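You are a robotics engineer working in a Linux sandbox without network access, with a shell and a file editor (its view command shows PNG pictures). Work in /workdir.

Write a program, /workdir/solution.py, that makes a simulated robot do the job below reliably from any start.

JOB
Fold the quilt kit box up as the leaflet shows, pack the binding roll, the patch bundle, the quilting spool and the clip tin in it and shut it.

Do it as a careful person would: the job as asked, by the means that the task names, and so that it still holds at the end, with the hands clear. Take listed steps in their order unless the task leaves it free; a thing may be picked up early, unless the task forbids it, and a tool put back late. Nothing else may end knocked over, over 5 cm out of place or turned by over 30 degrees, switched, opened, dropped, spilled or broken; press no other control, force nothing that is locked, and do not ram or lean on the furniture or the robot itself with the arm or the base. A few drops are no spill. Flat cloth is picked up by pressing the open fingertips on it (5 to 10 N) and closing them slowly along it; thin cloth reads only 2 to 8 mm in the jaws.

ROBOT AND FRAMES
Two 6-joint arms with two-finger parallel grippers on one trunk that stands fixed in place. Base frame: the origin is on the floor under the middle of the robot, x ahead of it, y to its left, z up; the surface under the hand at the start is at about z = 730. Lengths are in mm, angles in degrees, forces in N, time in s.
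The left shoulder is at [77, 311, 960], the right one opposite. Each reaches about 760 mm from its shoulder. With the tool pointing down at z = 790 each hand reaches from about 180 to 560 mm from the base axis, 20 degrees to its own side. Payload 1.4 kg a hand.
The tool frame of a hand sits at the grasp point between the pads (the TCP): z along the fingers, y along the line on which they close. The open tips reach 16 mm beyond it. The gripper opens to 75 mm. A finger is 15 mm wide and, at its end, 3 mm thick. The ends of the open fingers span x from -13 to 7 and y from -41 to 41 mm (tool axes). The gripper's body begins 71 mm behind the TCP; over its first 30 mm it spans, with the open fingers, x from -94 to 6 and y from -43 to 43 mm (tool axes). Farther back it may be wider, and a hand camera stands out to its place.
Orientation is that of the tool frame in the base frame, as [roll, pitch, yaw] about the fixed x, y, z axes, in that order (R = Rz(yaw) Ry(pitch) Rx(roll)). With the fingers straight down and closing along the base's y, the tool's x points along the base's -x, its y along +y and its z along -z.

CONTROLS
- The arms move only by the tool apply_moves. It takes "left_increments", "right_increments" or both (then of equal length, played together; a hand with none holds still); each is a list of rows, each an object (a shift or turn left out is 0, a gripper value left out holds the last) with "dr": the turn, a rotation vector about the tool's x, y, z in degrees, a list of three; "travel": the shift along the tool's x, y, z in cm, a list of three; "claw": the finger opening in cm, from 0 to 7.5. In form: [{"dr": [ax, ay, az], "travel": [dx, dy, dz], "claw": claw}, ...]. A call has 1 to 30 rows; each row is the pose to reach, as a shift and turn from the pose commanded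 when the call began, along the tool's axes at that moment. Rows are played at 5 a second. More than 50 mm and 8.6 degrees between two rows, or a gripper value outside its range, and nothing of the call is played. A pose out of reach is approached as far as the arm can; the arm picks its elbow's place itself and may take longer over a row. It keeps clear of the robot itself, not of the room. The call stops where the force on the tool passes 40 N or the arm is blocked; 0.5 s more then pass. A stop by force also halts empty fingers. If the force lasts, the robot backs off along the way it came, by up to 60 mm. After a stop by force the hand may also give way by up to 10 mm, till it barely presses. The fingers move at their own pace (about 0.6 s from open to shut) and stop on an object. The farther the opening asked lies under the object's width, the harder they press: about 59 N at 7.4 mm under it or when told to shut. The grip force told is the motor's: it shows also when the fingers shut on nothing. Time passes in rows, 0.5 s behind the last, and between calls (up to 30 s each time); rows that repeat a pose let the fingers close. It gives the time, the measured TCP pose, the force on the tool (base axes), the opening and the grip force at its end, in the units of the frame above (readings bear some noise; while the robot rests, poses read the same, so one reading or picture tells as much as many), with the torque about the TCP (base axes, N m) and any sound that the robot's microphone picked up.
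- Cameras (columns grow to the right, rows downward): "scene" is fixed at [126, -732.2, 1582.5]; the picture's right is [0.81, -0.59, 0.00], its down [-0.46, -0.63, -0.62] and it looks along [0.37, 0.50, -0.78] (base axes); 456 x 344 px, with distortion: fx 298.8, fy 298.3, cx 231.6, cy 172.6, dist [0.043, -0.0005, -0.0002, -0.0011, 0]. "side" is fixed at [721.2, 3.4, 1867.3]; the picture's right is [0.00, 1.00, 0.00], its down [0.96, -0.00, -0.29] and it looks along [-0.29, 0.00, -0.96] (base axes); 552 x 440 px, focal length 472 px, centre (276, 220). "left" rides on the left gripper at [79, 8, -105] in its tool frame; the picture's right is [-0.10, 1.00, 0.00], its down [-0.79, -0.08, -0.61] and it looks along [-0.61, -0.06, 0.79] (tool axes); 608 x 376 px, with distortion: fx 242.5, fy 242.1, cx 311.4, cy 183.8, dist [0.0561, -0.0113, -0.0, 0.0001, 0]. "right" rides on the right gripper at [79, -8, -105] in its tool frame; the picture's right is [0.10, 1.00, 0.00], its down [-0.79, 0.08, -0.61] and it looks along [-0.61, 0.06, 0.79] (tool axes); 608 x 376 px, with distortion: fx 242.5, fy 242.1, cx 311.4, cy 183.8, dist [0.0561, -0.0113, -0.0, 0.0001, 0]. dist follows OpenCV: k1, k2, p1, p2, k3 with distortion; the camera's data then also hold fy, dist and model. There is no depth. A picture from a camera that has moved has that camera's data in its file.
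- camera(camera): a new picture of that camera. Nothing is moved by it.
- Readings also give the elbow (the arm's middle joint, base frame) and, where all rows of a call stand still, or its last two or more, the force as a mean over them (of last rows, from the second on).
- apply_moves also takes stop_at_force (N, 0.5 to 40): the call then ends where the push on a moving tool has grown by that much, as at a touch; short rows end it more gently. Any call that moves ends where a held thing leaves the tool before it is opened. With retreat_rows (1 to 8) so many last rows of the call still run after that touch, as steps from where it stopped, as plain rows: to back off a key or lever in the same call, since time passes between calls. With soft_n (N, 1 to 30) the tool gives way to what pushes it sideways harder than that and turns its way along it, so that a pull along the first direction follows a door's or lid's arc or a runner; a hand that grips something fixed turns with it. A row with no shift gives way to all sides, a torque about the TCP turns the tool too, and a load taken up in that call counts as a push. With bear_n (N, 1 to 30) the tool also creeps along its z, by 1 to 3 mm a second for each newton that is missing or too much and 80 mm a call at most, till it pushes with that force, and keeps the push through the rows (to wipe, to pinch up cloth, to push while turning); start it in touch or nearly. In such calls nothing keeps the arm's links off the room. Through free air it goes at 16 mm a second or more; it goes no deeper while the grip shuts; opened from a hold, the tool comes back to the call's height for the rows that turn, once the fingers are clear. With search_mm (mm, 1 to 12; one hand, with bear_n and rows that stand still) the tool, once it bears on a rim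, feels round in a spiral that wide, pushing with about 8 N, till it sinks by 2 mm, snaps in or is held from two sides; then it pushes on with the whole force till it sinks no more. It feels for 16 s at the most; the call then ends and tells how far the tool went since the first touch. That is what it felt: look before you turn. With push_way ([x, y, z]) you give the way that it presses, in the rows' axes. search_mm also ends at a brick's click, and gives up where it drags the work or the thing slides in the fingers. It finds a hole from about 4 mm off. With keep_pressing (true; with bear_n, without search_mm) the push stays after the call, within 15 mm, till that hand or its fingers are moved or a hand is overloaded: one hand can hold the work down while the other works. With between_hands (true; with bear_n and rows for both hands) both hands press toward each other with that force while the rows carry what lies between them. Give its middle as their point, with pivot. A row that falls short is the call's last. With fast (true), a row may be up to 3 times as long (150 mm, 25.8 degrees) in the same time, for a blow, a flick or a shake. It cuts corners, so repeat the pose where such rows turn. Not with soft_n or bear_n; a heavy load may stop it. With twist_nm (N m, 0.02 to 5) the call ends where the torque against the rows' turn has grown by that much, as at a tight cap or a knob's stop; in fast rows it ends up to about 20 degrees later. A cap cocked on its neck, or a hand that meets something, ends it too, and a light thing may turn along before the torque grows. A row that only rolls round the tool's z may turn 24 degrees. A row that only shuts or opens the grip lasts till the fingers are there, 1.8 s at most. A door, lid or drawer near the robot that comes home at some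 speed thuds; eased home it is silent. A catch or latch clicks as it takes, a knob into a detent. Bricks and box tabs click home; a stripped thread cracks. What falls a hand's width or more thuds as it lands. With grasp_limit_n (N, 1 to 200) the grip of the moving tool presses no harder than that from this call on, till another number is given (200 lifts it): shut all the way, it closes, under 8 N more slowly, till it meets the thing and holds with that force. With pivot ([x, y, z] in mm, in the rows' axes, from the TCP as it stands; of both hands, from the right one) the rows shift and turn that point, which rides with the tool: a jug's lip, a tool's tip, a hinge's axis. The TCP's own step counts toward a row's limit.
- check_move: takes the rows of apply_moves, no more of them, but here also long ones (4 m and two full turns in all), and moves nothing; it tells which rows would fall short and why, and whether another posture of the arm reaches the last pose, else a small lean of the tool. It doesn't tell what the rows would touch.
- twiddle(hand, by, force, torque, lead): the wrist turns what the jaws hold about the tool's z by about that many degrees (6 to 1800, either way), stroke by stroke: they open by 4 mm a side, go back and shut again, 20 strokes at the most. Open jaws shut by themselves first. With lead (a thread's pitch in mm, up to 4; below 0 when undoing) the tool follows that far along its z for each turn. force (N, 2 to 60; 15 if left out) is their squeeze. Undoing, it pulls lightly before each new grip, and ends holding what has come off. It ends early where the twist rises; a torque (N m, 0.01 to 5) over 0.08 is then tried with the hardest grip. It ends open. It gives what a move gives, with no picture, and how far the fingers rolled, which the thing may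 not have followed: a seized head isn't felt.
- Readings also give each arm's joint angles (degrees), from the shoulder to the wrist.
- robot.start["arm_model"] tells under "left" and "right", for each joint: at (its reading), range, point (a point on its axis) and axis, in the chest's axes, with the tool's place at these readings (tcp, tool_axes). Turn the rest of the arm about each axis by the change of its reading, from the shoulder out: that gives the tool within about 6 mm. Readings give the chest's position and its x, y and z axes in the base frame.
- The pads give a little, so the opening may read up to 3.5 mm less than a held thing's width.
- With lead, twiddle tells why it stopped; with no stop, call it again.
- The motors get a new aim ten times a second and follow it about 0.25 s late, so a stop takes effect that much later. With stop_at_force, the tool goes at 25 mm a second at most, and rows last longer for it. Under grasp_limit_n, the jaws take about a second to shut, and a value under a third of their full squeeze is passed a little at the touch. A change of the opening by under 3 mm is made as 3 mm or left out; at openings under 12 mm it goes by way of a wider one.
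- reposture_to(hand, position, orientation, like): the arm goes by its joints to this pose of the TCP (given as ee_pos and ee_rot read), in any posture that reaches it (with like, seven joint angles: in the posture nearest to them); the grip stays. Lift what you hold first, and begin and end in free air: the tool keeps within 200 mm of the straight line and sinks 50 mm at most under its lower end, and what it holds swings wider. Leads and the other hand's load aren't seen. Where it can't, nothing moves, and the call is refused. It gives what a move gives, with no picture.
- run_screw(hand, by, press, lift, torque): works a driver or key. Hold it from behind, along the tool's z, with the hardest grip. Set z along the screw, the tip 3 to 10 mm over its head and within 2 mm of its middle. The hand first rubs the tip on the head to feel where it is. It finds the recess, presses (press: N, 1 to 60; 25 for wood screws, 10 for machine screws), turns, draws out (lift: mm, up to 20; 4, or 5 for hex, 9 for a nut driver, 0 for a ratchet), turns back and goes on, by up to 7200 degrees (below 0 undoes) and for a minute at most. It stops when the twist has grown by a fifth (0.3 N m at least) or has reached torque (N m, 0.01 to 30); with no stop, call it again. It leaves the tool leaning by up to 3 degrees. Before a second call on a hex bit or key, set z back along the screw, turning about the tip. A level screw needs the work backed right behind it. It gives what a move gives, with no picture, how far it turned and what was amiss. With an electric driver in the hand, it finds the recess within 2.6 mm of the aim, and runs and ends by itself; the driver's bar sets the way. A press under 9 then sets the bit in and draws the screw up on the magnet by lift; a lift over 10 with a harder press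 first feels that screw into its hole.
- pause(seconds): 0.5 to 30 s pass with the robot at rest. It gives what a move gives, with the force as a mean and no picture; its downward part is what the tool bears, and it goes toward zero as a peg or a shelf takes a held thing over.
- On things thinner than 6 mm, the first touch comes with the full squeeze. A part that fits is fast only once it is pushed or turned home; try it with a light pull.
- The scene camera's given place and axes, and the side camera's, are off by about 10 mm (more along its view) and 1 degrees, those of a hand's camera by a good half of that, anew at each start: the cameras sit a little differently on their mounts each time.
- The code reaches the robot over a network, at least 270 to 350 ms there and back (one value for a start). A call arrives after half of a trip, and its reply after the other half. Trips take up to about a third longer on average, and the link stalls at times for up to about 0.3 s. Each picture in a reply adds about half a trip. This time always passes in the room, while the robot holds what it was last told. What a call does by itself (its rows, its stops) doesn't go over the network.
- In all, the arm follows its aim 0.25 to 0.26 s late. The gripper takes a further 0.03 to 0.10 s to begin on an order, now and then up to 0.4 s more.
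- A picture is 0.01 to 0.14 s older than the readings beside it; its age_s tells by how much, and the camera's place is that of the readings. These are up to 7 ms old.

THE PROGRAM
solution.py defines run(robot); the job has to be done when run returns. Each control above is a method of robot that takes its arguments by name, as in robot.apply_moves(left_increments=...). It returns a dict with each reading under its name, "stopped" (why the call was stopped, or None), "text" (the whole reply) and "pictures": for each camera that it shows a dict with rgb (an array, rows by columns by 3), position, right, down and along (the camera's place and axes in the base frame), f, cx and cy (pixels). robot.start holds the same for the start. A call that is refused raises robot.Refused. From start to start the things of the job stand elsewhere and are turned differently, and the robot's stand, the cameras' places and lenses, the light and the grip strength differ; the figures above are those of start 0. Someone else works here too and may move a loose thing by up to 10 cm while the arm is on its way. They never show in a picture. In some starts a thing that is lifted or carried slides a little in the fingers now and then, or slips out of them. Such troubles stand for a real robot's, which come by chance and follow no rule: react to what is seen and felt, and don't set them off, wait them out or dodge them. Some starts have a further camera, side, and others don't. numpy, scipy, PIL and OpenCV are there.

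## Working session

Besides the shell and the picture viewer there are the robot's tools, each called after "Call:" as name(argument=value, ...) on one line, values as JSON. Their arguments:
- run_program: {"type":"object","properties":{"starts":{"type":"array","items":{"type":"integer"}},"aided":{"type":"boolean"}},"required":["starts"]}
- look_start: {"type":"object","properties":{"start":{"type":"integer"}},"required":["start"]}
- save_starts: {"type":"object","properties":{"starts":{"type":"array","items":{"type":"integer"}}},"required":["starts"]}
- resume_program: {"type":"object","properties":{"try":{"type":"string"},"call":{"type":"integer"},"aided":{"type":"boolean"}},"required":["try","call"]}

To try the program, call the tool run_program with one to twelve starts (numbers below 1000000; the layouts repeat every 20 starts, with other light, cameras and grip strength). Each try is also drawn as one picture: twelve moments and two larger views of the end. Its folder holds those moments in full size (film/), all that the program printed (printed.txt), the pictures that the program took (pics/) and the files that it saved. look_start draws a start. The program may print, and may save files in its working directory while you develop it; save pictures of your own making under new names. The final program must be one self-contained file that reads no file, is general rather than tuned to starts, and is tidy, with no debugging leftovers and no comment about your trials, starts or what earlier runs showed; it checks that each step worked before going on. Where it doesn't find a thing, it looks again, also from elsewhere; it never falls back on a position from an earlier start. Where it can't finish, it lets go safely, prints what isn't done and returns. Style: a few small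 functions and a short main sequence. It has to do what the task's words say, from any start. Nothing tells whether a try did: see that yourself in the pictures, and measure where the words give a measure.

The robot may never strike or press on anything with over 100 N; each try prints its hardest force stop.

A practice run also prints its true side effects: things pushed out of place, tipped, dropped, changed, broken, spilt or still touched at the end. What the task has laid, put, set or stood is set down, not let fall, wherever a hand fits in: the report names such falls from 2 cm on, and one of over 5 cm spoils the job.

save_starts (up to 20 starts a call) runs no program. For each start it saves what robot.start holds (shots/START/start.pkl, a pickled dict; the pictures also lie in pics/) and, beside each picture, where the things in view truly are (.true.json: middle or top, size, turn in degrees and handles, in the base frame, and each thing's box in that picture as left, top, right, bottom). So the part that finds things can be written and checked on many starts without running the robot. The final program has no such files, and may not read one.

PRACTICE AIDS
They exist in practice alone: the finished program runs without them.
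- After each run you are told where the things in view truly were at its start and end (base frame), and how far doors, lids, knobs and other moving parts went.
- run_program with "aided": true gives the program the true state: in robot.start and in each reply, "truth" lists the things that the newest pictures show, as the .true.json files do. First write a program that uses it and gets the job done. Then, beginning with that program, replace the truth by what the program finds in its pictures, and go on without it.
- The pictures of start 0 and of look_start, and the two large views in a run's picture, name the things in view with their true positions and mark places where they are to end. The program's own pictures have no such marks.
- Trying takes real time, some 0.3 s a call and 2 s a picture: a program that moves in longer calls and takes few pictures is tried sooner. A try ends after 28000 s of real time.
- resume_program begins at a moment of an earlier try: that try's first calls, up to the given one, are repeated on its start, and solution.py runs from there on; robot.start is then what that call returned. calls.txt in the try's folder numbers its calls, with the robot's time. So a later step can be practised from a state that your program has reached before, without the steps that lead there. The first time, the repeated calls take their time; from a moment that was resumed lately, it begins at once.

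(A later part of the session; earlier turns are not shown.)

```bash
cd /workdir && cat src/c_box.py src/c_world.py src/d_fold.py
```

```text
# The blank lying flat, y toward its front wall: each panel's parent, a point of its crease, its outward way.
CARD = 3.0
CREASES = {'front': ('base', 84.2 * Y, Y), 'top': ('front', 134.2 * Y, Y), 'inner': ('top', 140.9 * Y, Y),
           'back': ('base', -84.2 * Y, -Y), 'lid': ('back', -134.3 * Y, -Y), 'tuck': ('lid', -291.5 * Y, -Y)}
SHAPES = {'base': [(93.5, -84.2), (93.5, 84.2)], 'front': [(94, 84.2), (94, 134.2)],
          'top': [(91.3, 134.2), (91.3, 140.9)], 'inner': [(90.9, 140.9), (87.7, 187.8)],
          'back': [(93.5, -134.3), (93.5, -84.2)], 'lid': [(88.9, -291.5), (88.9, -134.3)],
          'tuck': [(73.2, -334.5), (85.2, -291.5)]}
SHAPES = {name: A(half + [(-x, y) for x, y in half[::-1]]) for name, half in SHAPES.items()}
for mark, sign in (('-', -1), ('+', 1)):
    CREASES['side' + mark] = ('base', 93.5 * sign * X, sign * X)
    CREASES['front ear' + mark] = ('side' + mark, A([118 * sign, 80.8, 0]), Y)
    CREASES['back ear' + mark] = ('side' + mark, A([118 * sign, -80.8, 0]), -Y)
    CREASES['wing' + mark] = ('lid', A([88.9 * sign, -230, 0]), sign * X)
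    for name, shape in {'side': [(93.5, -80.8), (144, -80.8), (144, 80.8), (93.5, 80.8)],
                        'front ear': [(96.7, 80.8), (142.5, 80.8), (142, 120), (131.7, 139.5), (96.7, 139.5)],
                        'back ear': [(96.7, -140.3), (132.3, -140.3), (142, -120.8), (142.5, -80.8), (96.7, -80.8)],
                        'wing': [(88.9, -288.7), (131.5, -272.5), (131.5, -187.7), (115, -159.7), (103, -148),
                                 (88.9, -142)]}.items():
        SHAPES[name + mark] = A(shape)[::sign] * [sign, 1]


def rim(shape, gap=7):
    """Points along a panel's outline, each with the outline's direction."""
    points = []
    for a, b in zip(shape, np.roll(shape, -1, 0)):
        n = int(norm(b - a) / gap)
        points += [[*(a + (b - a) * (i + 0.5) / n), 0, *((b - a) / norm(b - a)), 0] for i in range(n)]
    return A(points)


RIMS = {name: rim(shape) for name, shape in SHAPES.items()}
RIMS['inner'][:, 1] += 3.5 * (RIMS['inner'][:, 1] > 187) * (abs(abs(RIMS['inner'][:, 0]) - 51.5) < 16.5)


class Box:
    """Place of the box and the angles of its creases."""

    def __init__(self, centre, yaw, angles=np.zeros(len(CREASES))):
        self.centre, self.yaw, self.angle = A([centre[0], centre[1], TABLE]), yaw, dict(zip(CREASES, angles))

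    def way(self, v):
        return rot(self.yaw * Z) @ v

    def __call__(self, x, y, z):
        return self.centre + self.way([x, y, z])

    def frames(self, **angles):
        """For each panel, the rotation and shift that take the flat blank's middle plane into the room."""
        frames = {'base': (rot(self.yaw * Z), self.centre + CARD / 2 * Z)}
        for name, (parent, point, out) in CREASES.items():
            (R, p), fold = frames[parent], rot(A([out[1], -out[0], 0]) * angles.get(name, self.angle[name]))
            frames[name] = R @ fold, p + R @ (point - fold @ point)
        return frames

    def rims(self, eye):
        """The panels' outlines as an eye sees them, and steps along them that keep the card on the left."""
        points, steps = [], []
        for name, (R, p) in self.frames().items():
            face = np.sign((eye - p) @ R[:, 2])
            middle, step = p + RIMS[name][:, :3] @ R.T, RIMS[name][:, 3:] @ R.T
            cut_shows = (((eye - middle) * np.cross(step, R[:, 2])).sum(1) > 0) * np.clip((middle[:, 2] - TABLE - 4) / 16, 0, 1)
            points.append(middle + np.outer(0.5 - cut_shows, face * CARD * R[:, 2]))
            steps.append(face * step)
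        return np.vstack(points), np.vstack(steps)

    def covers(self, eye, points):
        """Which lines of sight from an eye through these points meet a panel."""
        met = np.zeros(len(points), bool)
        for name, (R, p) in self.frames().items():
            e, rays, shape = (eye - p) @ R, (points - eye) @ R, SHAPES[name]
            k = (np.sign(e[2]) * CARD / 2 - e[2]) / (rays[:, 2] + 1e-9)
            d, edge = (e + k[:, None] * rays)[:, None, :2] - shape, np.roll(shape, -1, 0) - shape
            met |= (edge[:, 0] * d[..., 1] > edge[:, 1] * d[..., 0]).all(1) & (k > 0)
        return met


ARM_DOUBT = A([0.6, 0.8, 0.6, 2.2, 1.5, 2.5, 8, 4, 4, 0.2, 0.5, 5, 4, 7, 0.4, 0.4, 0.4])
SHAKE = A([0.7, 0.7, 0.7, 0.12, 0.12, 0.12])
PARTS = {'right': slice(17, 34), 'left': slice(34, 51)}


class World:
    """One running estimate of the box's place, its creases' angles and the errors of both arms and their cameras."""

    def __init__(self, robot):
        self.robot, self.right, self.left = robot, Arm(robot, 'right'), Arm(robot, 'left')
        self.x = np.r_[420.0, -190, -12, np.zeros(48)]
        self.P = np.diag(np.r_[100, 100, 30, np.full(14, 0.1), ARM_DOUBT, ARM_DOUBT] ** 2)

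    @property
    def box(self):
        return Box(self.x[:2], self.x[2], self.x[3:17])

    def expect(self, crease, angle, doubt=10):
        i = 3 + list(CREASES).index(crease)
        self.x[i], self.P[i], self.P[:, i] = angle, 0, 0
        self.P[i, i] = doubt ** 2

    def loosen(self, mm=8, to=None):
        """Allow for the box having slid, or having been led to a new place."""
        self.P[:3, :3] += np.diag([mm, mm, mm / 4]) ** 2
        if to:
            self.x[:3] = *to.centre[:2], to.yaw

    def camera(self, arm, picture, x):
        error = x[PARTS[arm.side]]
        eye, R = arm.pose(picture.lens + error[11:14], error)
        shake = x[51:] if len(x) > 51 else np.zeros(6)
        return eye + shake[:3], rot(shake[3:]) @ R @ rot(error[14:]) @ picture.axes

    def fit(self, arm, picture, start, P, reaches):
        """The estimate that best joins what was known with the edges and fingertips in a picture."""
        prior, tips = np.r_[start, np.zeros(6)], picture.fingertips(arm.opening)
        x, known = prior, np.linalg.inv(block_diag(P, np.diag(SHAKE ** 2)))
        for reach in reaches:
            eye, axes = self.camera(arm, picture, x)
            index, pixels, normals = picture.outline(Box(x[:2], x[2], x[3:17]), eye, axes, 8 if reach > 3 else 1.5)
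            if len(index) < 20:
                return None
            shift, found = picture.edges(pixels, normals, reach)
            index, edges, normals = index[found], (pixels + shift[:, None] * normals)[found], normals[found]

            def misses(x):
                mount = x[PARTS[arm.side]][11:]
                points = Box(x[:2], x[2], x[3:17]).rims(eye)[0][index]
                off = picture.pixels(points, *self.camera(arm, picture, x)) - edges
                ends = [picture.pixels(p, picture.lens + mount[:3], rot(mount[3:]) @ picture.axes) - uv for p, uv in tips]
                return np.concatenate([(off * normals).sum(1), *ends])

            miss, J, scale = misses(x), np.zeros((len(edges) + 2 * len(tips), 57)), max(reach / 4, 0.8)
            for i in np.r_[:17, PARTS[arm.side], 51:57]:
                J[:, i] = (misses(x + 0.01 * np.eye(57)[i]) - miss) / 0.01
            step, weight = np.zeros(57), np.full(len(miss), 0.3 / scale ** 2)
            for _ in range(6):
                information = known + J.T * weight @ J
                step = np.linalg.solve(information, known @ (prior - x) - J.T * weight @ miss)
                weight = 1 / (scale ** 2 + (miss + J @ step) ** 2)
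            x = x + step
        borne, denied = picture.agreement(Box(x[:2], x[2], x[3:17]), *self.camera(arm, picture, x))
        return x[:51], np.linalg.inv(information)[:51, :51], borne, denied

    def suppose(self, arm, picture, angles, anew):
        """The fit that begins at these crease angles and, if anew, wherever the box is found on the table."""
        x, P = self.x.copy(), self.P.copy()
        x[3:17] = list({**self.box.angle, **angles}.values())
        if anew:
            x[:3] = picture.search(Box(x[:2], x[2], x[3:17]), *self.camera(arm, picture, x), range(-48, 49, 4))
            P[:3, :3] += np.diag([40, 40, 10]) ** 2
        return self.fit(arm, picture, x, P, (36, 20, 10, 5, 3, 3)) or (x, P, 0, 0)

    def look(self, arm, wide=False, guesses=({},)):
        """Bring the estimate up to date with a picture from a hand. False where it doesn't show the box."""
        picture = arm.picture()
        for anew in (False, True)[wide:]:
            x, P, borne, denied = max((self.suppose(arm, picture, angles, anew) for angles in guesses),
                                      key=lambda fit: fit[2] - 2 * fit[3])
            seen(self, arm, picture, (x, P, borne, denied))
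            if borne >= (30 if anew else 14) and denied < 0.2 * borne:
                self.x, self.P = x, P
                self.right.error, self.left.error = x[PARTS['right']], x[PARTS['left']]
                return True
        return False


WIDTH = {'side': 50.5, 'wing': 42.6, 'tuck': 43, 'inner': 46.9}


class Failed(Exception):
    """A step that could not be done."""


class Crease:
    """Tool poses about a crease that lies on the table: one finger inside it, the other beyond its flap."""

    def __init__(self, box, flap, along, hand):
        _, point, out = CREASES[flap]
        self.out, self.hand = box.way(out), hand
        self.axis = np.cross(self.out, Z)
        self.point = box(*point) + CARD * Z + along * self.axis
        self.width = WIDTH[flap.strip('+-')]

    def axes(self, roll):
        y = self.hand * self.out
        return rot(self.axis * roll) @ np.c_[np.cross(Z, y), y, -Z]

    def inner_tip(self, opening):
        return TIP - self.hand * opening / 2 * Y

    def outer_tip(self, opening):
        return TIP + self.hand * opening / 2 * Y

    def spot(self, angle, r):
        """A point on the flap's outer face when it stands at an angle."""
        return self.point - CARD / 2 * Z + rot(self.axis * angle) @ (r * self.out - CARD / 2 * Z)

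    def most_roll(self, arm, p, at, most):
        return next((roll for roll in range(most, 10, -2) if arm.solve(p, self.axes(roll), at)[1] > 3), 10)


def travel(arm, p, R, over=90, at=TIP, **options):
    """Go up, across and to the place above a point."""
    p0, R0 = arm.aim(at)
    up = max(TABLE + over - p0[2], 0) * Z
    arm.move((p0 + up, R0), (A([p[0], p[1], max(TABLE + over, p[2])]), R), at=at, step=45, turn=7.5,
             free=True, **options)


def park(arm):
    travel(arm, A([260, -430 * SIGN[arm.side], 930]), tool(0), 170)


def survey(world, arm, views, wide=False):
    """Look at the box from several sides, which also shows how the arm and its camera are off."""
    good = 0
    for place, R in views:
        p = world.box(*place)
        p[0] = np.clip(p[0], 290, 440)
        travel(arm, p, R, 110, claw=75)
        good += world.look(arm, wide and not good)
    if good < 2:
        raise Failed('the box is not to be seen')


def review(world, arm, place=(-60, -120, 190), yaw=0, guesses=({},)):
    """Look at the whole box from above."""
    travel(arm, world.box(*place), tool(yaw), claw=75, grasp_limit_n=200)
    world.loosen()
    if not world.look(arm, guesses=guesses):
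        find_again(world, arm)


def aim_at(world, arm, flap, along, hand):
    """Hover over a crease with open fingers, and look till the box is found where the hand expects it."""
    for _ in range(4):
        c = Crease(world.box, flap, along, hand)
        travel(arm, c.point, c.axes(-3), 70, c.inner_tip(c.width + 11), claw=c.width + 11, grasp_limit_n=200)
        world.loosen()
        if not world.look(arm):
            find_again(world, arm)
        elif norm(Crease(world.box, flap, along, hand).point - c.point) < 20:
            return Crease(world.box, flap, along, hand)
    raise Failed('the box does not stay in sight')


def find_again(world, arm):
    for place in ((-110, 0, 200), (-60, -90 * SIGN[arm.side], 200)):
        travel(arm, world.box(*place), tool(0), claw=75)
        if world.look(arm, True):
            return
    raise Failed('the box is not to be seen')


def pinch(arm, c):
    """Press one fingertip on a flap's root and close the other on its edge."""
    wide, root = c.width + 11, c.point - 4 * c.out
    arm.move((root + 8 * Z, c.axes(-3)), at=c.inner_tip(wide), step=20, free=True)
    arm.settle()
    arm.move((root, c.axes(-3)), (root, c.axes(-3), -20 * Z), at=c.inner_tip(wide), step=3)
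    arm.move((root, c.axes(-3), -21 * Z - 4.5 * c.out), at=c.inner_tip(c.width), claw=c.width - 24, hold=6,
             grasp_limit_n=15)
    state(arm, 'pinch', c.inner_tip(arm.opening))


def tip_up(arm, c, most):
    """Roll the hand about the pinched flap's root, and let the flap go."""
    wide, root, push = c.width + 11, c.point - 4 * c.out, arm.push
    for roll in np.linspace(0, c.most_roll(arm, root, c.inner_tip(arm.opening), most), 4)[1:]:
        if arm.squeeze < 2 or not arm.move((root, c.axes(roll), push), at=c.inner_tip(arm.opening), turn=3, hold=0):
            break
    state(arm, f'roll {roll:.0f}', c.inner_tip(arm.opening))
    arm.move((root, arm.aim()[1], push / 3, wide), (root + 10 * Z, c.axes(0), 0, wide), at=c.inner_tip, hold=0,
             grasp_limit_n=200)


def clamp(arm, c, angle, force=60):
    """Shut on a half raised flap, rising so that its edge stays put on the pad."""
    deep, root = c.width * sin(angle) - 5, c.point - 2 * c.out + 4 * Z
    wide = c.width * cos(angle) + 17
    arm.move((root + 8 * Z, c.axes(0), 0, wide), at=c.inner_tip, step=20, free=True)
    arm.settle()
    arm.move((root, c.axes(0), 0, wide), (root, c.axes(0), 0, wide - 15),
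             *[(root + (c.width * sin(a) - deep - 4) * Z, c.axes(0), -1 * Z, deep * cos(a) / sin(a))
               for a in np.linspace(angle + 6, 90, 8)], at=c.inner_tip, hold=4, grasp_limit_n=force)
    state(arm, f'clamp {angle:.0f}')
    return 1 < arm.opening < 6


def overbend(arm, c):
    """Bend a flap held by its faces so far that it springs back to about upright."""
    hinge = c.point - CARD / 2 * Z
    depth = (arm.pose()[0] - hinge)[2]
    at = TIP + depth * Z
    arm.move((hinge + Z, c.axes(0)), at=at, step=15, turn=3)
    state(arm, 'dragged', at)
    roll = c.most_roll(arm, hinge, at, 54)
    arm.move((hinge, c.axes(15), -3 * Z), (hinge, c.axes(roll), -4 * Z), at=at, turn=4)
    state(arm, f'bend {roll}', at)
    arm.move((c.spot(100, depth), c.axes(10), -1 * Z, 12), (c.spot(80, depth), c.axes(0), 0, 26),
             (c.spot(80, depth) + 45 * Z, c.axes(0), 0, 26), at=c.outer_tip, hold=0)
    state(arm, 'done')


def lift_flap(world, arm, flap, along, hand, goal):
    """Tip a flap up stroke by stroke till it rests at an angle. Leaves the hand above it."""
    for _ in range(12):
        c = aim_at(world, arm, flap, along, hand)
        angle = world.box.angle[flap]
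        if angle > goal:
            return c
        pinch(arm, c)
        tip_up(arm, c, 48 if goal - angle > 25 or goal > 25 else 30)
        world.expect(flap, angle + 12)
        goal -= angle > goal - 8
    raise Failed(f'the {flap} does not come up')


def grip_flap(world, arm, flap, along, hand, force=60):
    """Take a flap by its faces, which stands it upright."""
    for _ in range(3):
        c = lift_flap(world, arm, flap, along, hand, 31 if flap == 'tuck' else 35)
        if clamp(arm, c, max(world.box.angle[flap], 37), force):
            return
        world.expect(flap, 35)
    raise Failed(f'the {flap} could not be gripped')


def raise_flap(world, arm, flap, along, hand, goal=None):
    grip_flap(world, arm, flap, along, hand)
    world.loosen(to=goal)
    overbend(arm, Crease(world.box, flap, along, hand))
    world.expect(flap, 78)


def raise_tuck(world, arm):
    """Bend the tuck no farther than upright, so that it keeps the spring that holds the lid shut."""
    grip_flap(world, arm, 'tuck', 20, -1)
    arm.grip(60)
    let_go(arm, 50)
    world.expect('tuck', 46, 2)


def score(world, arm, flap, along, hand, most, force=22):
    """Press one fingertip down well inside a raised flap and lead the other over it, so that it is creased flat."""
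    c = Crease(world.box, flap, along, hand)
    inside, r = 54, 0.77 * c.width
    travel(arm, c.point - inside * c.out, c.axes(3), 80, c.inner_tip(75), claw=75, grasp_limit_n=200)
    world.loosen()
    world.look(arm)
    c = Crease(world.box, flap, along, hand)
    root = c.point - inside * c.out

    def stop(out, up, push=-22 * Z):
        return root, c.axes(atan(up, inside + out)), push, np.hypot(up, inside + out)

    arm.move((root + 8 * Z, c.axes(3)), at=c.inner_tip(75), step=20, free=True)
    arm.settle()
    arm.move((root, c.axes(3)), (root, c.axes(3), -20 * Z), at=c.inner_tip(75), step=4)
    state(arm, 'root', c.inner_tip(75))
    arm.move(stop(4, 6), stop(3, r / 2), stop(3, r), at=c.inner_tip, turn=4)
    for a in (105, 125, 140, 155, most):
        arm.move(stop(r * cos(a), r * sin(a), np.interp(a, [105, 150], [22, force]) * (-Z - 0.3 * c.out)), at=c.inner_tip, turn=4)
        state(arm, f'score {a} {arm.pose(c.outer_tip(arm.opening))[0][2]-TABLE:.0f}', c.inner_tip(arm.opening))
    arm.move(*[stop(r * cos(a), r * sin(a), -18 * Z) for a in (150, 120, 90, 75)], at=c.inner_tip, hold=0)
    arm.move((root + 5 * Z, c.axes(25), 0, 75), (root + 65 * Z, c.axes(15), 0, 75), at=c.inner_tip)
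    state(arm, 'scored')
    world.expect(flap, 0.6 * (most - 13), 6)
```

```bash
cd /workdir && cat src/e_walls.py src/h_main.py src/x_dev.py
```

```text
def slant(arm, points, toward, least, yaw=None):
    """Tool axes with the tip swung toward a heading, by as little as it takes to reach all the points."""
    yaw = toward - 90 * SIGN[arm.side] if yaw is None else yaw
    tilt = next((t for t in range(least, 50, 3) if min(arm.solve(p, tool(yaw, t, toward))[1] for p in points) > 12), 50)
    print('slant', tilt)
    return tool(yaw, tilt, toward)


def hold(arm, p, R, push=-16 * Z, opening=0):
    """Press on the card with a fingertip."""
    at = TIP + opening / 2 * Y
    travel(arm, p, R, at=at, claw=opening, grasp_limit_n=30)
    arm.move((p + 7 * Z, R), at=at, step=25, free=True)
    arm.settle(1.5)
    arm.move((p, R), (p, R, -3 * Z), (p, R, push), at=at, step=4)
    state(arm, 'hold', at)
    if norm(arm.pose(at)[0] - p) > 11:
        raise Failed('the box gives way under the finger')


def let_go(arm, up=90):
    p, R = arm.aim()
    arm.move((p, R), (p + up * Z, R), hold=0)


def fold_ear(world, arm, ear, most, toward, least, yaw=None):
    """Sweep an ear round with the shut fingers, rising so that it does not scrape on the floor of the box."""
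    box, (side, point, out) = world.box, CREASES[ear]
    end, hand, middle = out[1], np.sign(point[0]), 97
    stops = [(box(hand * (middle + 42), end * 120, 16), 0), (box(hand * (middle + 15), end * 126, 16), 0)]
    for a in range(0, most + 1, 15):
        r = 46 - min(a, 120) / 25
        stops.append((box(hand * (middle - r * sin(a)), end * (82 + r * cos(a)), np.interp(a, [0, 60, 75, 120], [16, 25, 25, 15])),
                      box.way([-hand * cos(a), -end * sin(a), 0]) * min(a / 60 + 0.3, 1.5)))
    R = slant(arm, [p for p, _ in stops], toward, least, yaw)
    travel(arm, stops[0][0], R, claw=0, grasp_limit_n=30)
    arm.move((stops[0][0], R), step=20, free=True)
    arm.settle(2)
    for i in range(1, len(stops), 2):
        arm.move(*[(p, R, push) for p, push in stops[i:i + 2]], hold=0)
        state(arm, ear)
    away = box(hand * 52, end * 118, 16)
    arm.move((box(hand * 56, end * 62, 15), R), (box(hand * 52, end * 90, 15), R), (away, R), (away + 65 * Z, R))
    state(arm, 'up')
    world.expect(ear, 0.58 * (most - 13))


def straddle(arm, box, hand):
    """Press one finger on the floor of the box, and hold a side upright with the other."""
    p, R = box(hand * 42, -45, CARD), rot(box.way(20 * X)) @ tool(box.yaw + 90)
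    at = lambda opening: TIP + hand * opening / 2 * Y
    travel(arm, p, R, 80, at(75), claw=75, grasp_limit_n=200)
    arm.move((p + 7 * Z, R), at=at, step=25, free=True)
    arm.settle(2)
    arm.move((p, R), (p, R, -20 * Z), at=at, step=4)
    arm.move((p, R, -20 * Z, 56), at=at)
    state(arm, 'straddle', at(arm.opening))


def release(arm, hand):
    at = lambda opening: TIP + hand * opening / 2 * Y
    p, R = arm.aim(at(arm.opening))
    arm.move((p, R, arm.push, 72), (p, R, 0, 72), (p + 75 * Z, R, 0, 72), at=at, hold=0)


def squeeze(arm, hand, opening):
    at = lambda opening: TIP + hand * opening / 2 * Y
    arm.move((*arm.aim(at(arm.opening)), arm.push, opening), at=at)


def lead(arm, box, x, R, path, at):
    """Push along a path across the front wall: rows of y, z, the change of the load, and the opening."""
    for y, z, more_y, more_z, opening in path:
        arm.bear(box(x, y, z), R, opening, at=at, more=box.way([0, more_y, more_z]), most=16, hold=0, step=12)
        state(arm, f'want {y:.0f} {z} {arm.push}', at(arm.opening))


def roll_front(world):
    """Push the front wall up and the inner wall over it."""
    arm, box, x = world.left, world.box, -60
    R, at = tool(10, 35, -75), lambda opening: TIP - 2 * Y
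    edge = 141 + 47 * cos(box.angle['inner'])
    travel(arm, box(x, edge + 8, 8), R, claw=0, grasp_limit_n=60)
    arm.move((box(x, edge + 8, 8), R), at=at, step=20, free=True)
    arm.settle()
    state(arm, 'start', at(0))
    squeeze(world.right, 1, 74)
    lead(arm, box, x, R, [(edge - 9, 8, -1, 0.5, 0), (166, 17, -1.5, 0.5, 0), (160, 27, -0.5, 0, 0), (149, 42, 0, -0.5, 0),
                          (131, 58, 0, -0.5, 0), (110, 70, 1, -1.2, 0)], at)
    squeeze(world.right, 1, 55)
    lead(arm, box, x, tool(45, 35, -75), [(86, 74, 0.3, -1.3, 0), (68, 69, 0, -1.5, 0), (62, 62, 0.5, -2.5, 0), (60, 53, 1.5, -2, 0), (61, 46, 1.5, -1, 0), (63, 41, 1, 0, 0)], at)


def take_over(world):
    """Put the right hand's fingers astride the rolled wall, so that the left hand can leave it."""
    arm, box, x = world.right, world.box, 24
    R, at = rot(box.way(12 * Y)) @ tool(box.yaw, 16, box.yaw + 90), lambda opening: TIP + opening / 2 * Y
    release(arm, 1)
    travel(arm, box(x, 55, 90), R, at=at(47), claw=47, grasp_limit_n=200)
    arm.move((box(x, 93, 85), R), (box(x, 93, 70), R), at=at, free=True)
    arm.settle()
    state(arm, 'over', at(47))
    lead(arm, box, x, R, [(93, 54, 0, -2, 47), (92, 42, 0, -1, 44), (90, 37, 0, 0, 40)], at)
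    p, Q = world.left.pose()
    world.left.move((p + 8 * Z, Q), (p + A([0, 10, 35]), Q), (p + A([0, 60, 65]), Q), (p + A([20, 170, 100]), Q))
    state(world.left, 'left up')


def pinch_wall(arm, R):
    """Pinch the inner wall at its foot and let go while bearing down, which draws its tabs into their slots."""
    p = arm.pose()[0]
    p[2] = TABLE + 8
    arm.move((p, R, 0, 22), step=15)
    arm.move((p, R, 0, 3), hold=3)
    state(arm, 'pinched')
    p = arm.pose()[0]
    arm.move((p, R, -18 * Z))
    arm.move((p, R, -18 * Z, 16))
    state(arm, 'drawn')
    arm.move((p, R, 0, 22), (p + 70 * Z, R, 0, 22))
    return A([p[0], p[1], TABLE + 54])


def lock_front(world):
    """Close the rolled wall, and press it down till its tabs click."""
    arm, box = world.right, world.box
    R, at, clicks = tool(box.yaw), lambda opening: TIP + opening / 2 * Y, arm.clicks
    take_over(world)
    lead(arm, box, 24, R, [(86, 22, 0, 0, 33), (86, 18, 0, 0, 27), (86, 16, 0, 1, 20), (86, 15, 0, 1, 13)], at)
    arm.move((arm.pose(at(arm.opening))[0], R, 0, 3), at=at, hold=3)
    state(arm, 'shut')
    arm.move((arm.pose()[0], R, -4 * Z, 22))
    for _ in range(4):
        ridge = pinch_wall(arm, R)
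        hold(arm, ridge - box.way([20, 2, 0]), tool(box.yaw + 75), -22 * Z)
        let_go(arm, 30)
        if arm.clicks > clicks:
            return
        travel(arm, ridge, R, claw=26, grasp_limit_n=200)
        arm.move((ridge - 20 * Z, R))
    raise Failed('the front wall does not lock')


def fold_sides(world):
    """Find the blank, draw it to where both hands reach it, and stand its sides up."""
    arm = world.right
    travel(arm, A([300, -300, 950]), tool(0), 170)
    limit = free_limit(world)
    park(world.left)
    survey(world, arm, [((-90, 0, 200), tool(0)), ((-70, -30, 120), tool(75)), ((-30, 60, 110), tool(-70, 25, 10)),
                        ((-50, -70, 110), tool(10, 30, 80)), ((-30, 10, 110), tool(-30, 25, -60))], wide=True)
    zero()
    x, y, _ = world.box.centre
    raise_flap(world, arm, 'side-', -20, 1, Box([np.clip(x, 355, 372), min(-220, max(y, limit - 220))], 0))
    raise_flap(world, arm, 'side+', 20, -1)
    score(world, arm, 'side+', 20, -1, 165, 29)
    score(world, arm, 'side-', -20, 1, 165, 29)


def fold_back_ears(world):
    left, right = world.left, world.right
    lift_flap(world, right, 'inner', -25, 1, 22)
    travel(right, world.box(-20, -200, 130), tool(0))
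    survey(world, left, [((-90, 190, 170), tool(-30, 10, -60)), ((-30, 170, 120), tool(30, 30, -70)),
                         ((-20, 190, 120), tool(-80, 25, -50)), ((-60, 120, 120), tool(0, 35, -90))])
    p = world.box(0, 40, CARD)
    hold(left, p, slant(left, [p], -70, 35))
    fold_ear(world, right, 'back ear+', 120, 90, 15, -70)
    fold_ear(world, right, 'back ear-', 120, 90, 15, -60)
    let_go(left)
    left.move((world.box(0, 190, 120), left.aim()[1]))


def fold_front_ears(world):
    left, right = world.left, world.right
    travel(right, world.box(0, -30, 130), tool(30, 15, 90), claw=75, grasp_limit_n=200)
    world.loosen()
    if not world.look(right):
        find_again(world, right)
    straddle(right, world.box, -1)
    fold_ear(world, left, 'front ear-', 150, -90, 20, 45)
    release(right, -1)
    straddle(right, world.box, 1)
    fold_ear(world, left, 'front ear+', 150, -55, 20)


def fold_front(world):
    roll_front(world)
    lock_front(world)
    for crease in ('front', 'top', 'inner', 'side+', 'side-', 'front ear+', 'front ear-'):
        world.expect(crease, 89.5, 0.5)
    review(world, world.right)


def fold_lid_flaps(world):
    """Draw the box toward the things, and stand the lid's wings and its tuck up."""
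    arm, limit = world.right, free_limit(world)
    park(world.left)
    shift_box(world, arm, Box([np.clip(world.box.centre[0], 360, 370), min(-150, limit - 145)], 0))
    leave_wall(arm)
    for wing, hand in (('wing-', -1), ('wing+', 1)):
        raise_flap(world, arm, wing, 0, hand)
        score(world, arm, wing, 0, hand, 176)
    raise_tuck(world, arm)
    review(world, arm)


def fold_back(world):
    left, right, limit = world.left, world.right, free_limit(world)
    shift_box(world, left, Box([np.clip(world.box.centre[0], 355, 370), min(-115, limit - 100)], 0), -60, 15)
    left.move((*left.pose(), -8 * Z))
    review(world, right)
    flatten_ear(world, -1)
    flatten_ear(world, 1)
    raise_lid(world)
    leave_wall(left)
    travel(left, world.box(0, 200, 130), tool(-30))
    review(world, right, (-60, -200, 260), -20)
    park(right)


STEPS = (fold_sides, fold_back_ears, fold_front_ears, fold_front, fold_lid_flaps, fold_back, pack, shut_lid)


import pickle,base64
np.set_printoptions(precision=1,suppress=True,linewidth=170)
LOG=[];TRUTH={}
NAMES={'front wall':'front','wall top':'top','inner wall':'inner','back wall':'back','lid':'lid','lid flap':'tuck'}
for a_,b_ in (('right','-'),('left','+')): NAMES.update({a_+' side':'side'+b_,a_+' front ear':'front ear'+b_,a_+' back ear':'back ear'+b_,a_+' lid wing':'wing'+b_})
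def take(o):
    for t in o.get('truth') or []: TRUTH[NAMES.get(t['name'][14:],t['name']) if t['name'].startswith('quilt kit box') else t['name']]=dict(t,time=o.get('clock',0))
def note(arm,cmd):
    o=arm.reply;take(o);LOG.append(dict(side=arm.side,cmd=cmd,goal=arm.goal,o={k:v for k,v in o.items() if k!='pictures'}))
    ex=[l[:150] for l in o['text'].split('\n') if not l.startswith(('clock','left_','right_','chest','left joints','right joints','stops so far'))]
    if ex: print('!',CALLS[0],arm.side,ex)
def true_box():
    t=TRUTH['quilt kit box'];b=Box(t['centre'],t['yaw']%360-180);ys=[b.yaw]
    for k in CREASES:
        if k in TRUTH:
            e=TRUTH[k];b.angle[k]=e['now']
            if e['time']==t['time'] and k in('side+','side-','front','back','top','inner','lid','tuck'): ys.append((atan(e['axis'][1],e['axis'][0])-b.yaw+45)%90-45+b.yaw)
    b.yaw=np.mean(ys);return b
SAID={}
def angles():
    ch=[k for k in CREASES if k in TRUTH and abs(TRUTH[k]['now']-SAID.get(k,0))>1.5]
    for k in ch: SAID[k]=TRUTH[k]['now']
    return ' '.join(f"{k}={SAID[k]:.0f}" for k in ch)
W=[None];CALLS=[0];DRIFT=[None]
def drift():
    if 'quilt kit box' not in TRUTH: return ''
    b=true_box();return A([*(b.centre[:2]-W[0].x[:2]),b.yaw-W[0].x[2]])-(0 if DRIFT[0] is None else DRIFT[0])
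def state(arm,msg='',at=TIP):
    b=W[0].box;Q=rot(-b.yaw*Z)
    print(CALLS[0],msg,arm.side[0],Q@(arm.pose(at)[0]-b.centre),'F',(Q@arm.reply[arm.side+'_force']).round(),'w',arm.opening,'g',round(arm.squeeze),angles(),'d',drift(),TRUTH.get('quilt kit box',{}).get('tilt') or '')
def overlay(w,arm,pic,x,name):
    im=cv2.resize(pic.rgb.clip(0,255).astype('u1')[...,::-1],None,fx=2,fy=2,interpolation=cv2.INTER_CUBIC);e,a=w.camera(arm,pic,x)
    for u,v in pic.outline(Box(x[:2],x[2],x[3:17]),e,a,1.5)[1]: cv2.circle(im,(int(2*u+1),int(2*v+1)),2,(0,0,255),-1)
    cv2.imwrite(name,im)
def seen(w,arm,pic,r):
    if r is None: print(CALLS[0],'look',arm.side[0],'none');overlay(w,arm,pic,w.x,f'v{CALLS[0]:03d}.jpg');return
    overlay(w,arm,pic,r[0],f'v{CALLS[0]:03d}.jpg')
    off=' '.join(f"{k}={a:.0f}({TRUTH[k]['now']:.0f})" for k,a in zip(CREASES,r[0][3:17]) if k in TRUTH and abs(a-TRUTH[k]['now'])>3)
    old=w.x;w.x=r[0];d=drift();w.x=old
    print(CALLS[0],'look',arm.side[0],int(r[2]),int(r[3]),r[0][:3],'moved',r[0][:3]-old[:3],'d',d,off)
def zero():
    if 'quilt kit box' in TRUTH: DRIFT[0]=None;DRIFT[0]=drift()
def mark(w,name):
    print('MARK',name,CALLS[0]);pickle.dump(dict(x=w.x,P=w.P,g=(w.right.gain,w.left.gain),call=CALLS[0],drift=DRIFT[0],extra=getattr(w,'extra',None),arms=[(a.cmd,a.goal,a.lead,a.push) for a in (w.right,w.left)]),open(f'ck_{name}.pkl','wb'))
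def load(w,blob):
    d=pickle.loads(base64.b64decode(blob));w.x,w.P=d['x'],d['P'];w.right.gain,w.left.gain=d['g'];CALLS[0]+=d['call'];DRIFT[0]=d['drift'];w.extra=d.get('extra')
    w.right.error,w.left.error=w.x[17:34],w.x[34:51]
    for a,v in zip((w.right,w.left),d.get('arms',[])): a.cmd,a.goal,a.lead,a.push=v
class Counting:
    def __init__(s,r): s.r=r;s.start=r.start;s.Refused=r.Refused
    def __getattr__(s,k):
        def f(**kw):
            CALLS[0]+=1;o=getattr(s.r,k)(**kw);take(o);return o
        return f
def run(robot):
    import sys
    out=sys.stdout;sys.stdout=open('out.txt','w');take(robot.start)
    try:
        keep=Arm.restart
        if BLOB and 'arms' in pickle.loads(base64.b64decode(BLOB)): Arm.restart=lambda s:None
        W[0]=w=World(Counting(robot));Arm.restart=keep
        if BLOB: load(w,BLOB)
        main(w)
    except Failed as e: print('FAILED',e);print('FAILED',e,file=out)
    finally: pickle.dump(LOG,open('log.pkl','wb'));sys.stdout.close();sys.stdout=out
def watch(w,n=2,s=5):
    for i in range(n):
        w.robot.pause(seconds=s);w.robot.camera(camera='scene');print('  watch',[TRUTH[k]['now'] for k in('back','lid','tuck','wing-','wing+') if k in TRUTH],w.right.clicks)
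LONG={'spool':'quilting spool','roll':'binding roll','bundle':'patch bundle','tin':'clip tin'}
def shown(things):
    o=[]
    for k,(t,m) in things.items():
        T=TRUTH.get(LONG[k]);ref=A([*T['centre'][:2],T['foot_top_z'][0]]) if T else 0
        o.append(f"{k[0]}{(t.foot-ref).round().astype(int).tolist()} {m:.1f}".replace(', ',','))
    print(CALLS[0],'view',' '.join(o))
def where(w):
    b=true_box();print({k:(((A(TRUTH[n]['centre'])-b.centre)@rot(b.yaw*Z)).round().tolist(),TRUTH[n]['yaw'],TRUTH[n]['tilt']) for k,n in LONG.items() if n in TRUTH})
def steps(w,first=0,last=99):
    for i,f in enumerate(STEPS):
        if first<=i<=last:
            f(w);w.robot.camera(camera='scene');print('DONE',f.__name__,' '.join(f"{k.replace('front ','f').replace('back ','b')}={TRUTH[k]['now']:.0f}" for k in CREASES if k in TRUTH and abs(TRUTH[k]['now'])>2))
            if f is pack: where(w)
            mark(w,str(i+1))
```

```bash
cd /workdir && cat src/f_lid.py src/g_pack.py
```

```text
FORK = 35


def take_wall(arm, box, x, lean):
    """Grip the doubled front wall by its faces."""
    p, R = box(x, 81, 22), tool(box.yaw, lean)
    travel(arm, p, R, claw=40, grasp_limit_n=200)
    arm.move((p, R), free=True)
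    arm.settle()
    arm.move((p, R, 0, 14), (p, R, 0, 0), hold=4, grasp_limit_n=40)
    state(arm, 'wall')


def leave_wall(arm):
    arm.move((*arm.pose(), 0, 44))
    let_go(arm, 70)


def shift_box(world, arm, goal, x=0, lean=0):
    """Draw the box to a place by its front wall, and keep hold of it."""
    take_wall(arm, world.box, x, lean)
    arm.move((goal(x, 81, 22), tool(goal.yaw, lean)), step=12, turn=2)
    arm.settle(2)
    world.loosen(to=goal)
    state(arm, 'shifted')


def flatten_ear(world, hand):
    """Squeeze a back ear against its side wall, so that it springs back no farther than the back wall's crease."""
    arm, box = world.right, world.box
    R, at = rot(box.way(20 * X)) @ tool(box.yaw + 90), lambda opening: TIP - hand * opening / 2 * Y
    travel(arm, box(hand * 110, -122, 24), R, at=at(55), claw=55, grasp_limit_n=200)
    arm.move((box(hand * 110, -122, 24), R), at=at, free=True)
    arm.settle()
    for x, y, opening in ((110, -90, 55), (109, -68, 50), (100, -58, 32), (96, -54, 18), (95, -54, 9)):
        arm.move((box(hand * x, y, 24), R, 0, opening), at=at, step=12)
        state(arm, 'ear', at(arm.opening))
    arm.move(*[(box(hand * x, y, z), R, 0, 48) for x, y, z in ((106, -62, 24), (108, -100, 40), (108, -110, 80))], at=at)
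    state(arm, 'ear', at(arm.opening))
    world.expect('back ear' + '-+'[hand > 0], 90)


def raise_lid(world):
    """Swing the back wall and the lid upright by a wing, which turns between the pads."""
    arm, at = world.right, TIP - 8 * Z
    aim_at(world, arm, 'wing+', -5, -1)
    box = world.box

    def pose(angle, r=28):
        R, p = box.frames(back=angle, lid=0, **{'wing+': 91})['wing+']
        return p + R @ [88.9 + r, -225, 0], rot(box.way((20 - 0.5 * angle) * X)) @ tool(box.yaw + 90)

    arm.move(pose(0), at=at, claw=30, free=True)
    arm.settle()
    arm.grip(0, 15)
    state(arm, 'wing', at)
    for angle in range(8, 100, 11):
        arm.bear(*pose(angle), at=at, most=4, hold=0)
        state(arm, f'lid {angle}', at)
    for angle in (75, 55, 40):
        arm.move(pose(angle), at=at, hold=0)
        state(arm, f'lid {angle}', at)
    arm.grip(70)
    arm.move(pose(40, r=90), at=at)
    state(arm, 'off')
    world.expect('back', 35)
    world.expect('lid', 0, 10)


def on_lid(box, angle):
    """Place and axes of a fingertip behind the lid when that has swung by an angle."""
    R, p = box.frames(back=min(angle, 89), lid=max(angle - 89, 0))['lid']
    lean = np.interp(angle, [30, 80, 115, 135], [8, 35, 35, 25])
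    slope = max(angle, 110 - lean)
    return p + R @ [0, -293, -CARD / 2] + box.way([0, 35 * cos(slope), -35 * sin(slope)]), tool(box.yaw, lean, box.yaw + 90)


def on_tuck(box, rise, bend):
    """A point on the tuck's outer face, by how the lid rises and how the tuck is bent."""
    y = -84.2 + 157.2 * cos(rise) + 31 * cos(bend - rise) + CARD / 2 * sin(bend - rise)
    return box(0, y, 51.6 + 157.2 * sin(rise) - 31 * sin(bend - rise) + CARD / 2 * cos(bend - rise))


def swing_lid(arm, box):
    """Push the lid over from behind till its wings are inside the walls."""
    start = box.angle['back'] + box.angle['lid']
    p, R = on_lid(box, start)
    travel(arm, p - box.way(30 * Y), R, 210, claw=0, grasp_limit_n=30)
    arm.move((p - box.way(30 * Y), R), free=True)
    for angle in [*np.linspace(start, 125, 7), 134, 142, 150]:
        short = arm.bear(*on_lid(box, angle), most=6, hold=0)
        state(arm, f'shut {angle:.0f} {short} {arm.push}')
        if norm(short) > 18:
            raise Failed('the lid is stuck')


def back_up(arm, box):
    """Stand the open fingers on the table behind the box."""
    p, R = box(0, -95, 3), tool(box.yaw + 90, 30)
    arm.move((arm.pose()[0] + box.way([0, -25, 25]), arm.aim()[1]), (box(0, -135, 110), R), claw=70)
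    arm.move((box(0, -125, 15), R), (p + 6 * Z, R), free=True)
    arm.settle(1.5)
    arm.move((p, R), (p, R, -14 * Z), step=4)
    state(arm, 'back')


def lead_tuck(arm, box, R):
    """Bend the tuck with one fingertip while the other keeps the lid down, and lower it behind the front wall."""
    at = TIP + FORK / 2 * Y
    for rise, bend, more in ((26, 62, 2), (26, 74, 1.5), (25, 86, 1), (24, 96, 0), (21, 100, -0.5), (17, 100, -0.5), (12, 100, 0)):
        short = arm.bear(on_tuck(box, rise, bend), R, at=at, more=box.way(-more * Y), step=8)
        state(arm, f'tuck {rise} {bend} {short} {arm.push}', at)


def press_lid(arm, box):
    """Swing the lower finger clear of the front wall, and press the lid down flush with the upper one."""
    at, R, force = lambda opening: TIP - opening / 2 * Y, tool(box.yaw, 25, box.yaw - 90), 2
    p = arm.pose(at(arm.opening))[0]
    arm.move((p, R, -force * Z, FORK), (p, R, -force * Z, 56), at=at, turn=4)
    state(arm, 'clear', at(56))
    for z in (70, 60, 55, 54, 54, 54):
        arm.move((A([*p[:2], TABLE + z]) + box.way(3 * Y), R, box.way([0, force / 3, -force])), at=at, step=8)
        state(arm, f'press {arm.push}', at(56))
        height = arm.pose(at(56))[0][2] - TABLE
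        force = np.clip(force + (height - z) / 4, 0, 14)
        if height < 55.5:
            break


def push_shut(world):
    """Push the lid over, lead its tuck in behind the front wall and press it down."""
    left, right, box = world.left, world.right, world.box
    R, at = tool(box.yaw, 48, box.yaw - 90), TIP + FORK / 2 * Y
    hold(left, box(0, 80, 54), R, box.way([0, -3, -16]))
    swing_lid(right, box)
    left.move(left.aim(), (box(0, 125, 85), R), hold=0)
    left.move((box(0, 120, 140), R), (on_tuck(box, 35, 46), R), at=at, claw=FORK)
    left.move((on_tuck(box, 30, 46), R), (on_tuck(box, 26, 54), R, -1.3 * Z), at=at, step=8)
    state(left, 'on tuck', at)
    back_up(right, box)
    lead_tuck(left, box, R)
    press_lid(left, box)
    let_go(left, 60)
    right.move(right.aim(), (box(0, -135, 30), right.aim()[1]), (box(0, -170, 150), right.aim()[1]))


def shut_lid(world):
    for _ in range(3):
        box = world.box
        travel(world.left, box(-20, 130, 110), tool(box.yaw - 20, 40, box.yaw - 85), claw=75, grasp_limit_n=200)
        world.loosen(3)
        world.look(world.left)
        push_shut(world)
        park(world.left)
        for crease, angle, doubt in (('back', 88, 3), ('lid', 91, 10), ('tuck', 87, 5)):
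            world.expect(crease, angle, doubt)
        review(world, world.right, (-110, -30, 250), guesses=[{}, {'lid': 78}, {'lid': 55, 'tuck': 50},
                                                              {'back': 55, 'lid': 45, 'tuck': 50}])
        if world.box.angle['back'] + world.box.angle['lid'] > 174:
            return
    raise Failed('the lid does not stay shut')


LEAN = 29
SPOTS = {'spool': (-37, 34), 'roll': (37, 29), 'bundle': (37, -33), 'tin': (-37, -28)}
LOOKOUTS = [((420, 300, 940), -90, 20), ((420, 170, 940), -90, 20), ((420, 420, 930), -75, 20),
            ((390, 150, 930), -10, 25), ((330, 30, 920), -60, 20)]


def view(world, arm):
    picture = arm.picture()
    scene = Scene(picture, *world.camera(arm, picture, world.x))
    things = {name: found for name in SIZES for found in [scene.find(name)] if found}
    shown(things)
    return scene, things


def spot_things(world, wanted):
    """Look from one place after another till the wanted things have been seen well. Gives all that were seen."""
    best = {}
    for place, yaw, tilt in LOOKOUTS:
        travel(world.left, A(place), tool(yaw, tilt), 110, claw=75, grasp_limit_n=200)
        for name, found in view(world, world.left)[1].items():
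            best[name] = min(found, best.get(name, found), key=lambda pair: pair[1])
        if all(name in best and best[name][1] < 4 for name in wanted):
            break
    return {name: thing for name, (thing, _) in best.items()}


def free_limit(world):
    """The y up to which the table is free of the things and their board."""
    for place, yaw, tilt in (((350, 150, 960), -30, 15), *LOOKOUTS):
        travel(world.left, A(place), tool(yaw, tilt), 110, claw=75, grasp_limit_n=200)
        scene, things = view(world, world.left)
        outlines = [thing.outline() for thing, miss in things.values() if miss < 5]
        if len(outlines) > 1:
            board, places = scene.patch('board', TABLE + BOARD)[1], np.vstack(outlines)
            places = np.vstack([places, board[norm(board[:, None] - places[::4]).min(1) < 80]])
            print('limit', places[:, 1].min())
            return places[:, 1].min()
    raise Failed('the things to pack are not to be seen')


def grip_point(thing):
    """The point between the fingers that is to lie in the middle of a thing."""
    return TIP - (thing.height / 2 - 7) / cos(LEAN) * Z


def choose_grip(arm, thing, others):
    """Tool axes that reach a thing with the fingers clear of the others."""
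    middle, options = thing.foot + thing.height / 2 * Z, []
    step = {'bundle': 90, 'tin': 180}.get(thing.name, 15)
    for yaw in (thing.yaw + np.arange(90, 450, step) + 180) % 360 - 180:
        R = tool(yaw, LEAN)
        room = min(arm.solve(middle - back * R[:, 2], R)[1] for back in (0, 70))
        fingers = A([middle + x * heading(yaw) + y * (thing.width / 2 + 12) * R[:, 1] for x in (-18, 10) for y in (-1, 1)])
        clear = min([20] + [norm((other.outline()[:, None] - fingers)[..., :2]).min() for other in others])
        camera = (middle + R @ [79, 0, -190])[0]
        options.append((2 * min(room - 12, 0) + min(camera - 170, 0) + clear - abs(yaw + 60) / 30, yaw))
    return tool(max(options)[1], LEAN)


def pick(world, name, things):
    """Hover till a thing is seen where the hand expects it, and take it. Gives the thing if it is held."""
    arm = world.left
    for _ in range(4):
        thing = things[name]
        R, at = choose_grip(arm, thing, [other for other in things.values() if other is not thing]), grip_point(thing)
        travel(arm, thing.foot + thing.height / 2 * Z - 70 * R[:, 2], R, 75, claw=75, grasp_limit_n=200)
        seen = view(world, arm)[1]
        things.update({key: found for key, (found, miss) in seen.items() if miss < 3 or key == name})
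        if name not in seen:
            return None
        if norm(things[name].foot - thing.foot) < 15:
            break
    thing = things[name]
    R = choose_grip(arm, thing, [other for other in things.values() if other is not thing]) if name in ('bundle', 'tin') else R
    middle, wide = thing.foot + thing.height / 2 * Z, min(thing.width + 22, 73)
    arm.move((middle - 36 * R[:, 2], R), at=at, claw=wide, free=True)
    arm.settle(1.5)
    arm.move((middle, R), at=at, step=12)
    state(arm, 'down', at)
    arm.grip(0, 16)
    state(arm, 'gripped', at)
    arm.move((middle + 25 * Z, R), at=at, step=12)
    return thing if holds(arm, thing) else None


def holds(arm, thing):
    return thing.width - 12 < arm.opening < thing.width + 9


def put(world, thing):
    """Set a held thing down on its spot in the box."""
    arm, box, at = world.left, world.box, grip_point(thing)
    R, middle = tool(box.yaw - 90, LEAN), box(*SPOTS[thing.name], CARD + thing.height / 2)
    travel(arm, middle, R, 66 + thing.height / 2, at)
    if not holds(arm, thing):
        return
    arm.move((middle + 9 * Z, R), at=at, step=20, free=True)
    arm.settle(1.5)
    arm.move((middle, R), (middle, R, -2 * Z), at=at, step=4)
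    state(arm, 'set', at)
    arm.grip(thing.width + 14)
    let_go(arm, 80)


def packed(world):
    """The names of the things that are seen inside the box."""
    box = world.box
    travel(world.left, box(-45, 135, 185), tool(box.yaw - 60, 20), 110, claw=75, grasp_limit_n=200)
    seen = view(world, world.left)[1]
    return {name for name, (thing, _) in seen.items() if (abs((thing.foot - box.centre) @ rot(box.yaw * Z))[:2] < 78).all()}


def pack(world):
    done = set()
    for _ in range(4):
        left = [name for name in SPOTS if name not in done]
        things = spot_things(world, left)
        for name in left:
            thing = name in things and pick(world, name, things)
            if thing:
                put(world, things.pop(name))
        done = packed(world)
        if len(done) == len(SPOTS):
            return
    raise Failed('not in the box: ' + ', '.join(name for name in SPOTS if name not in done))
```

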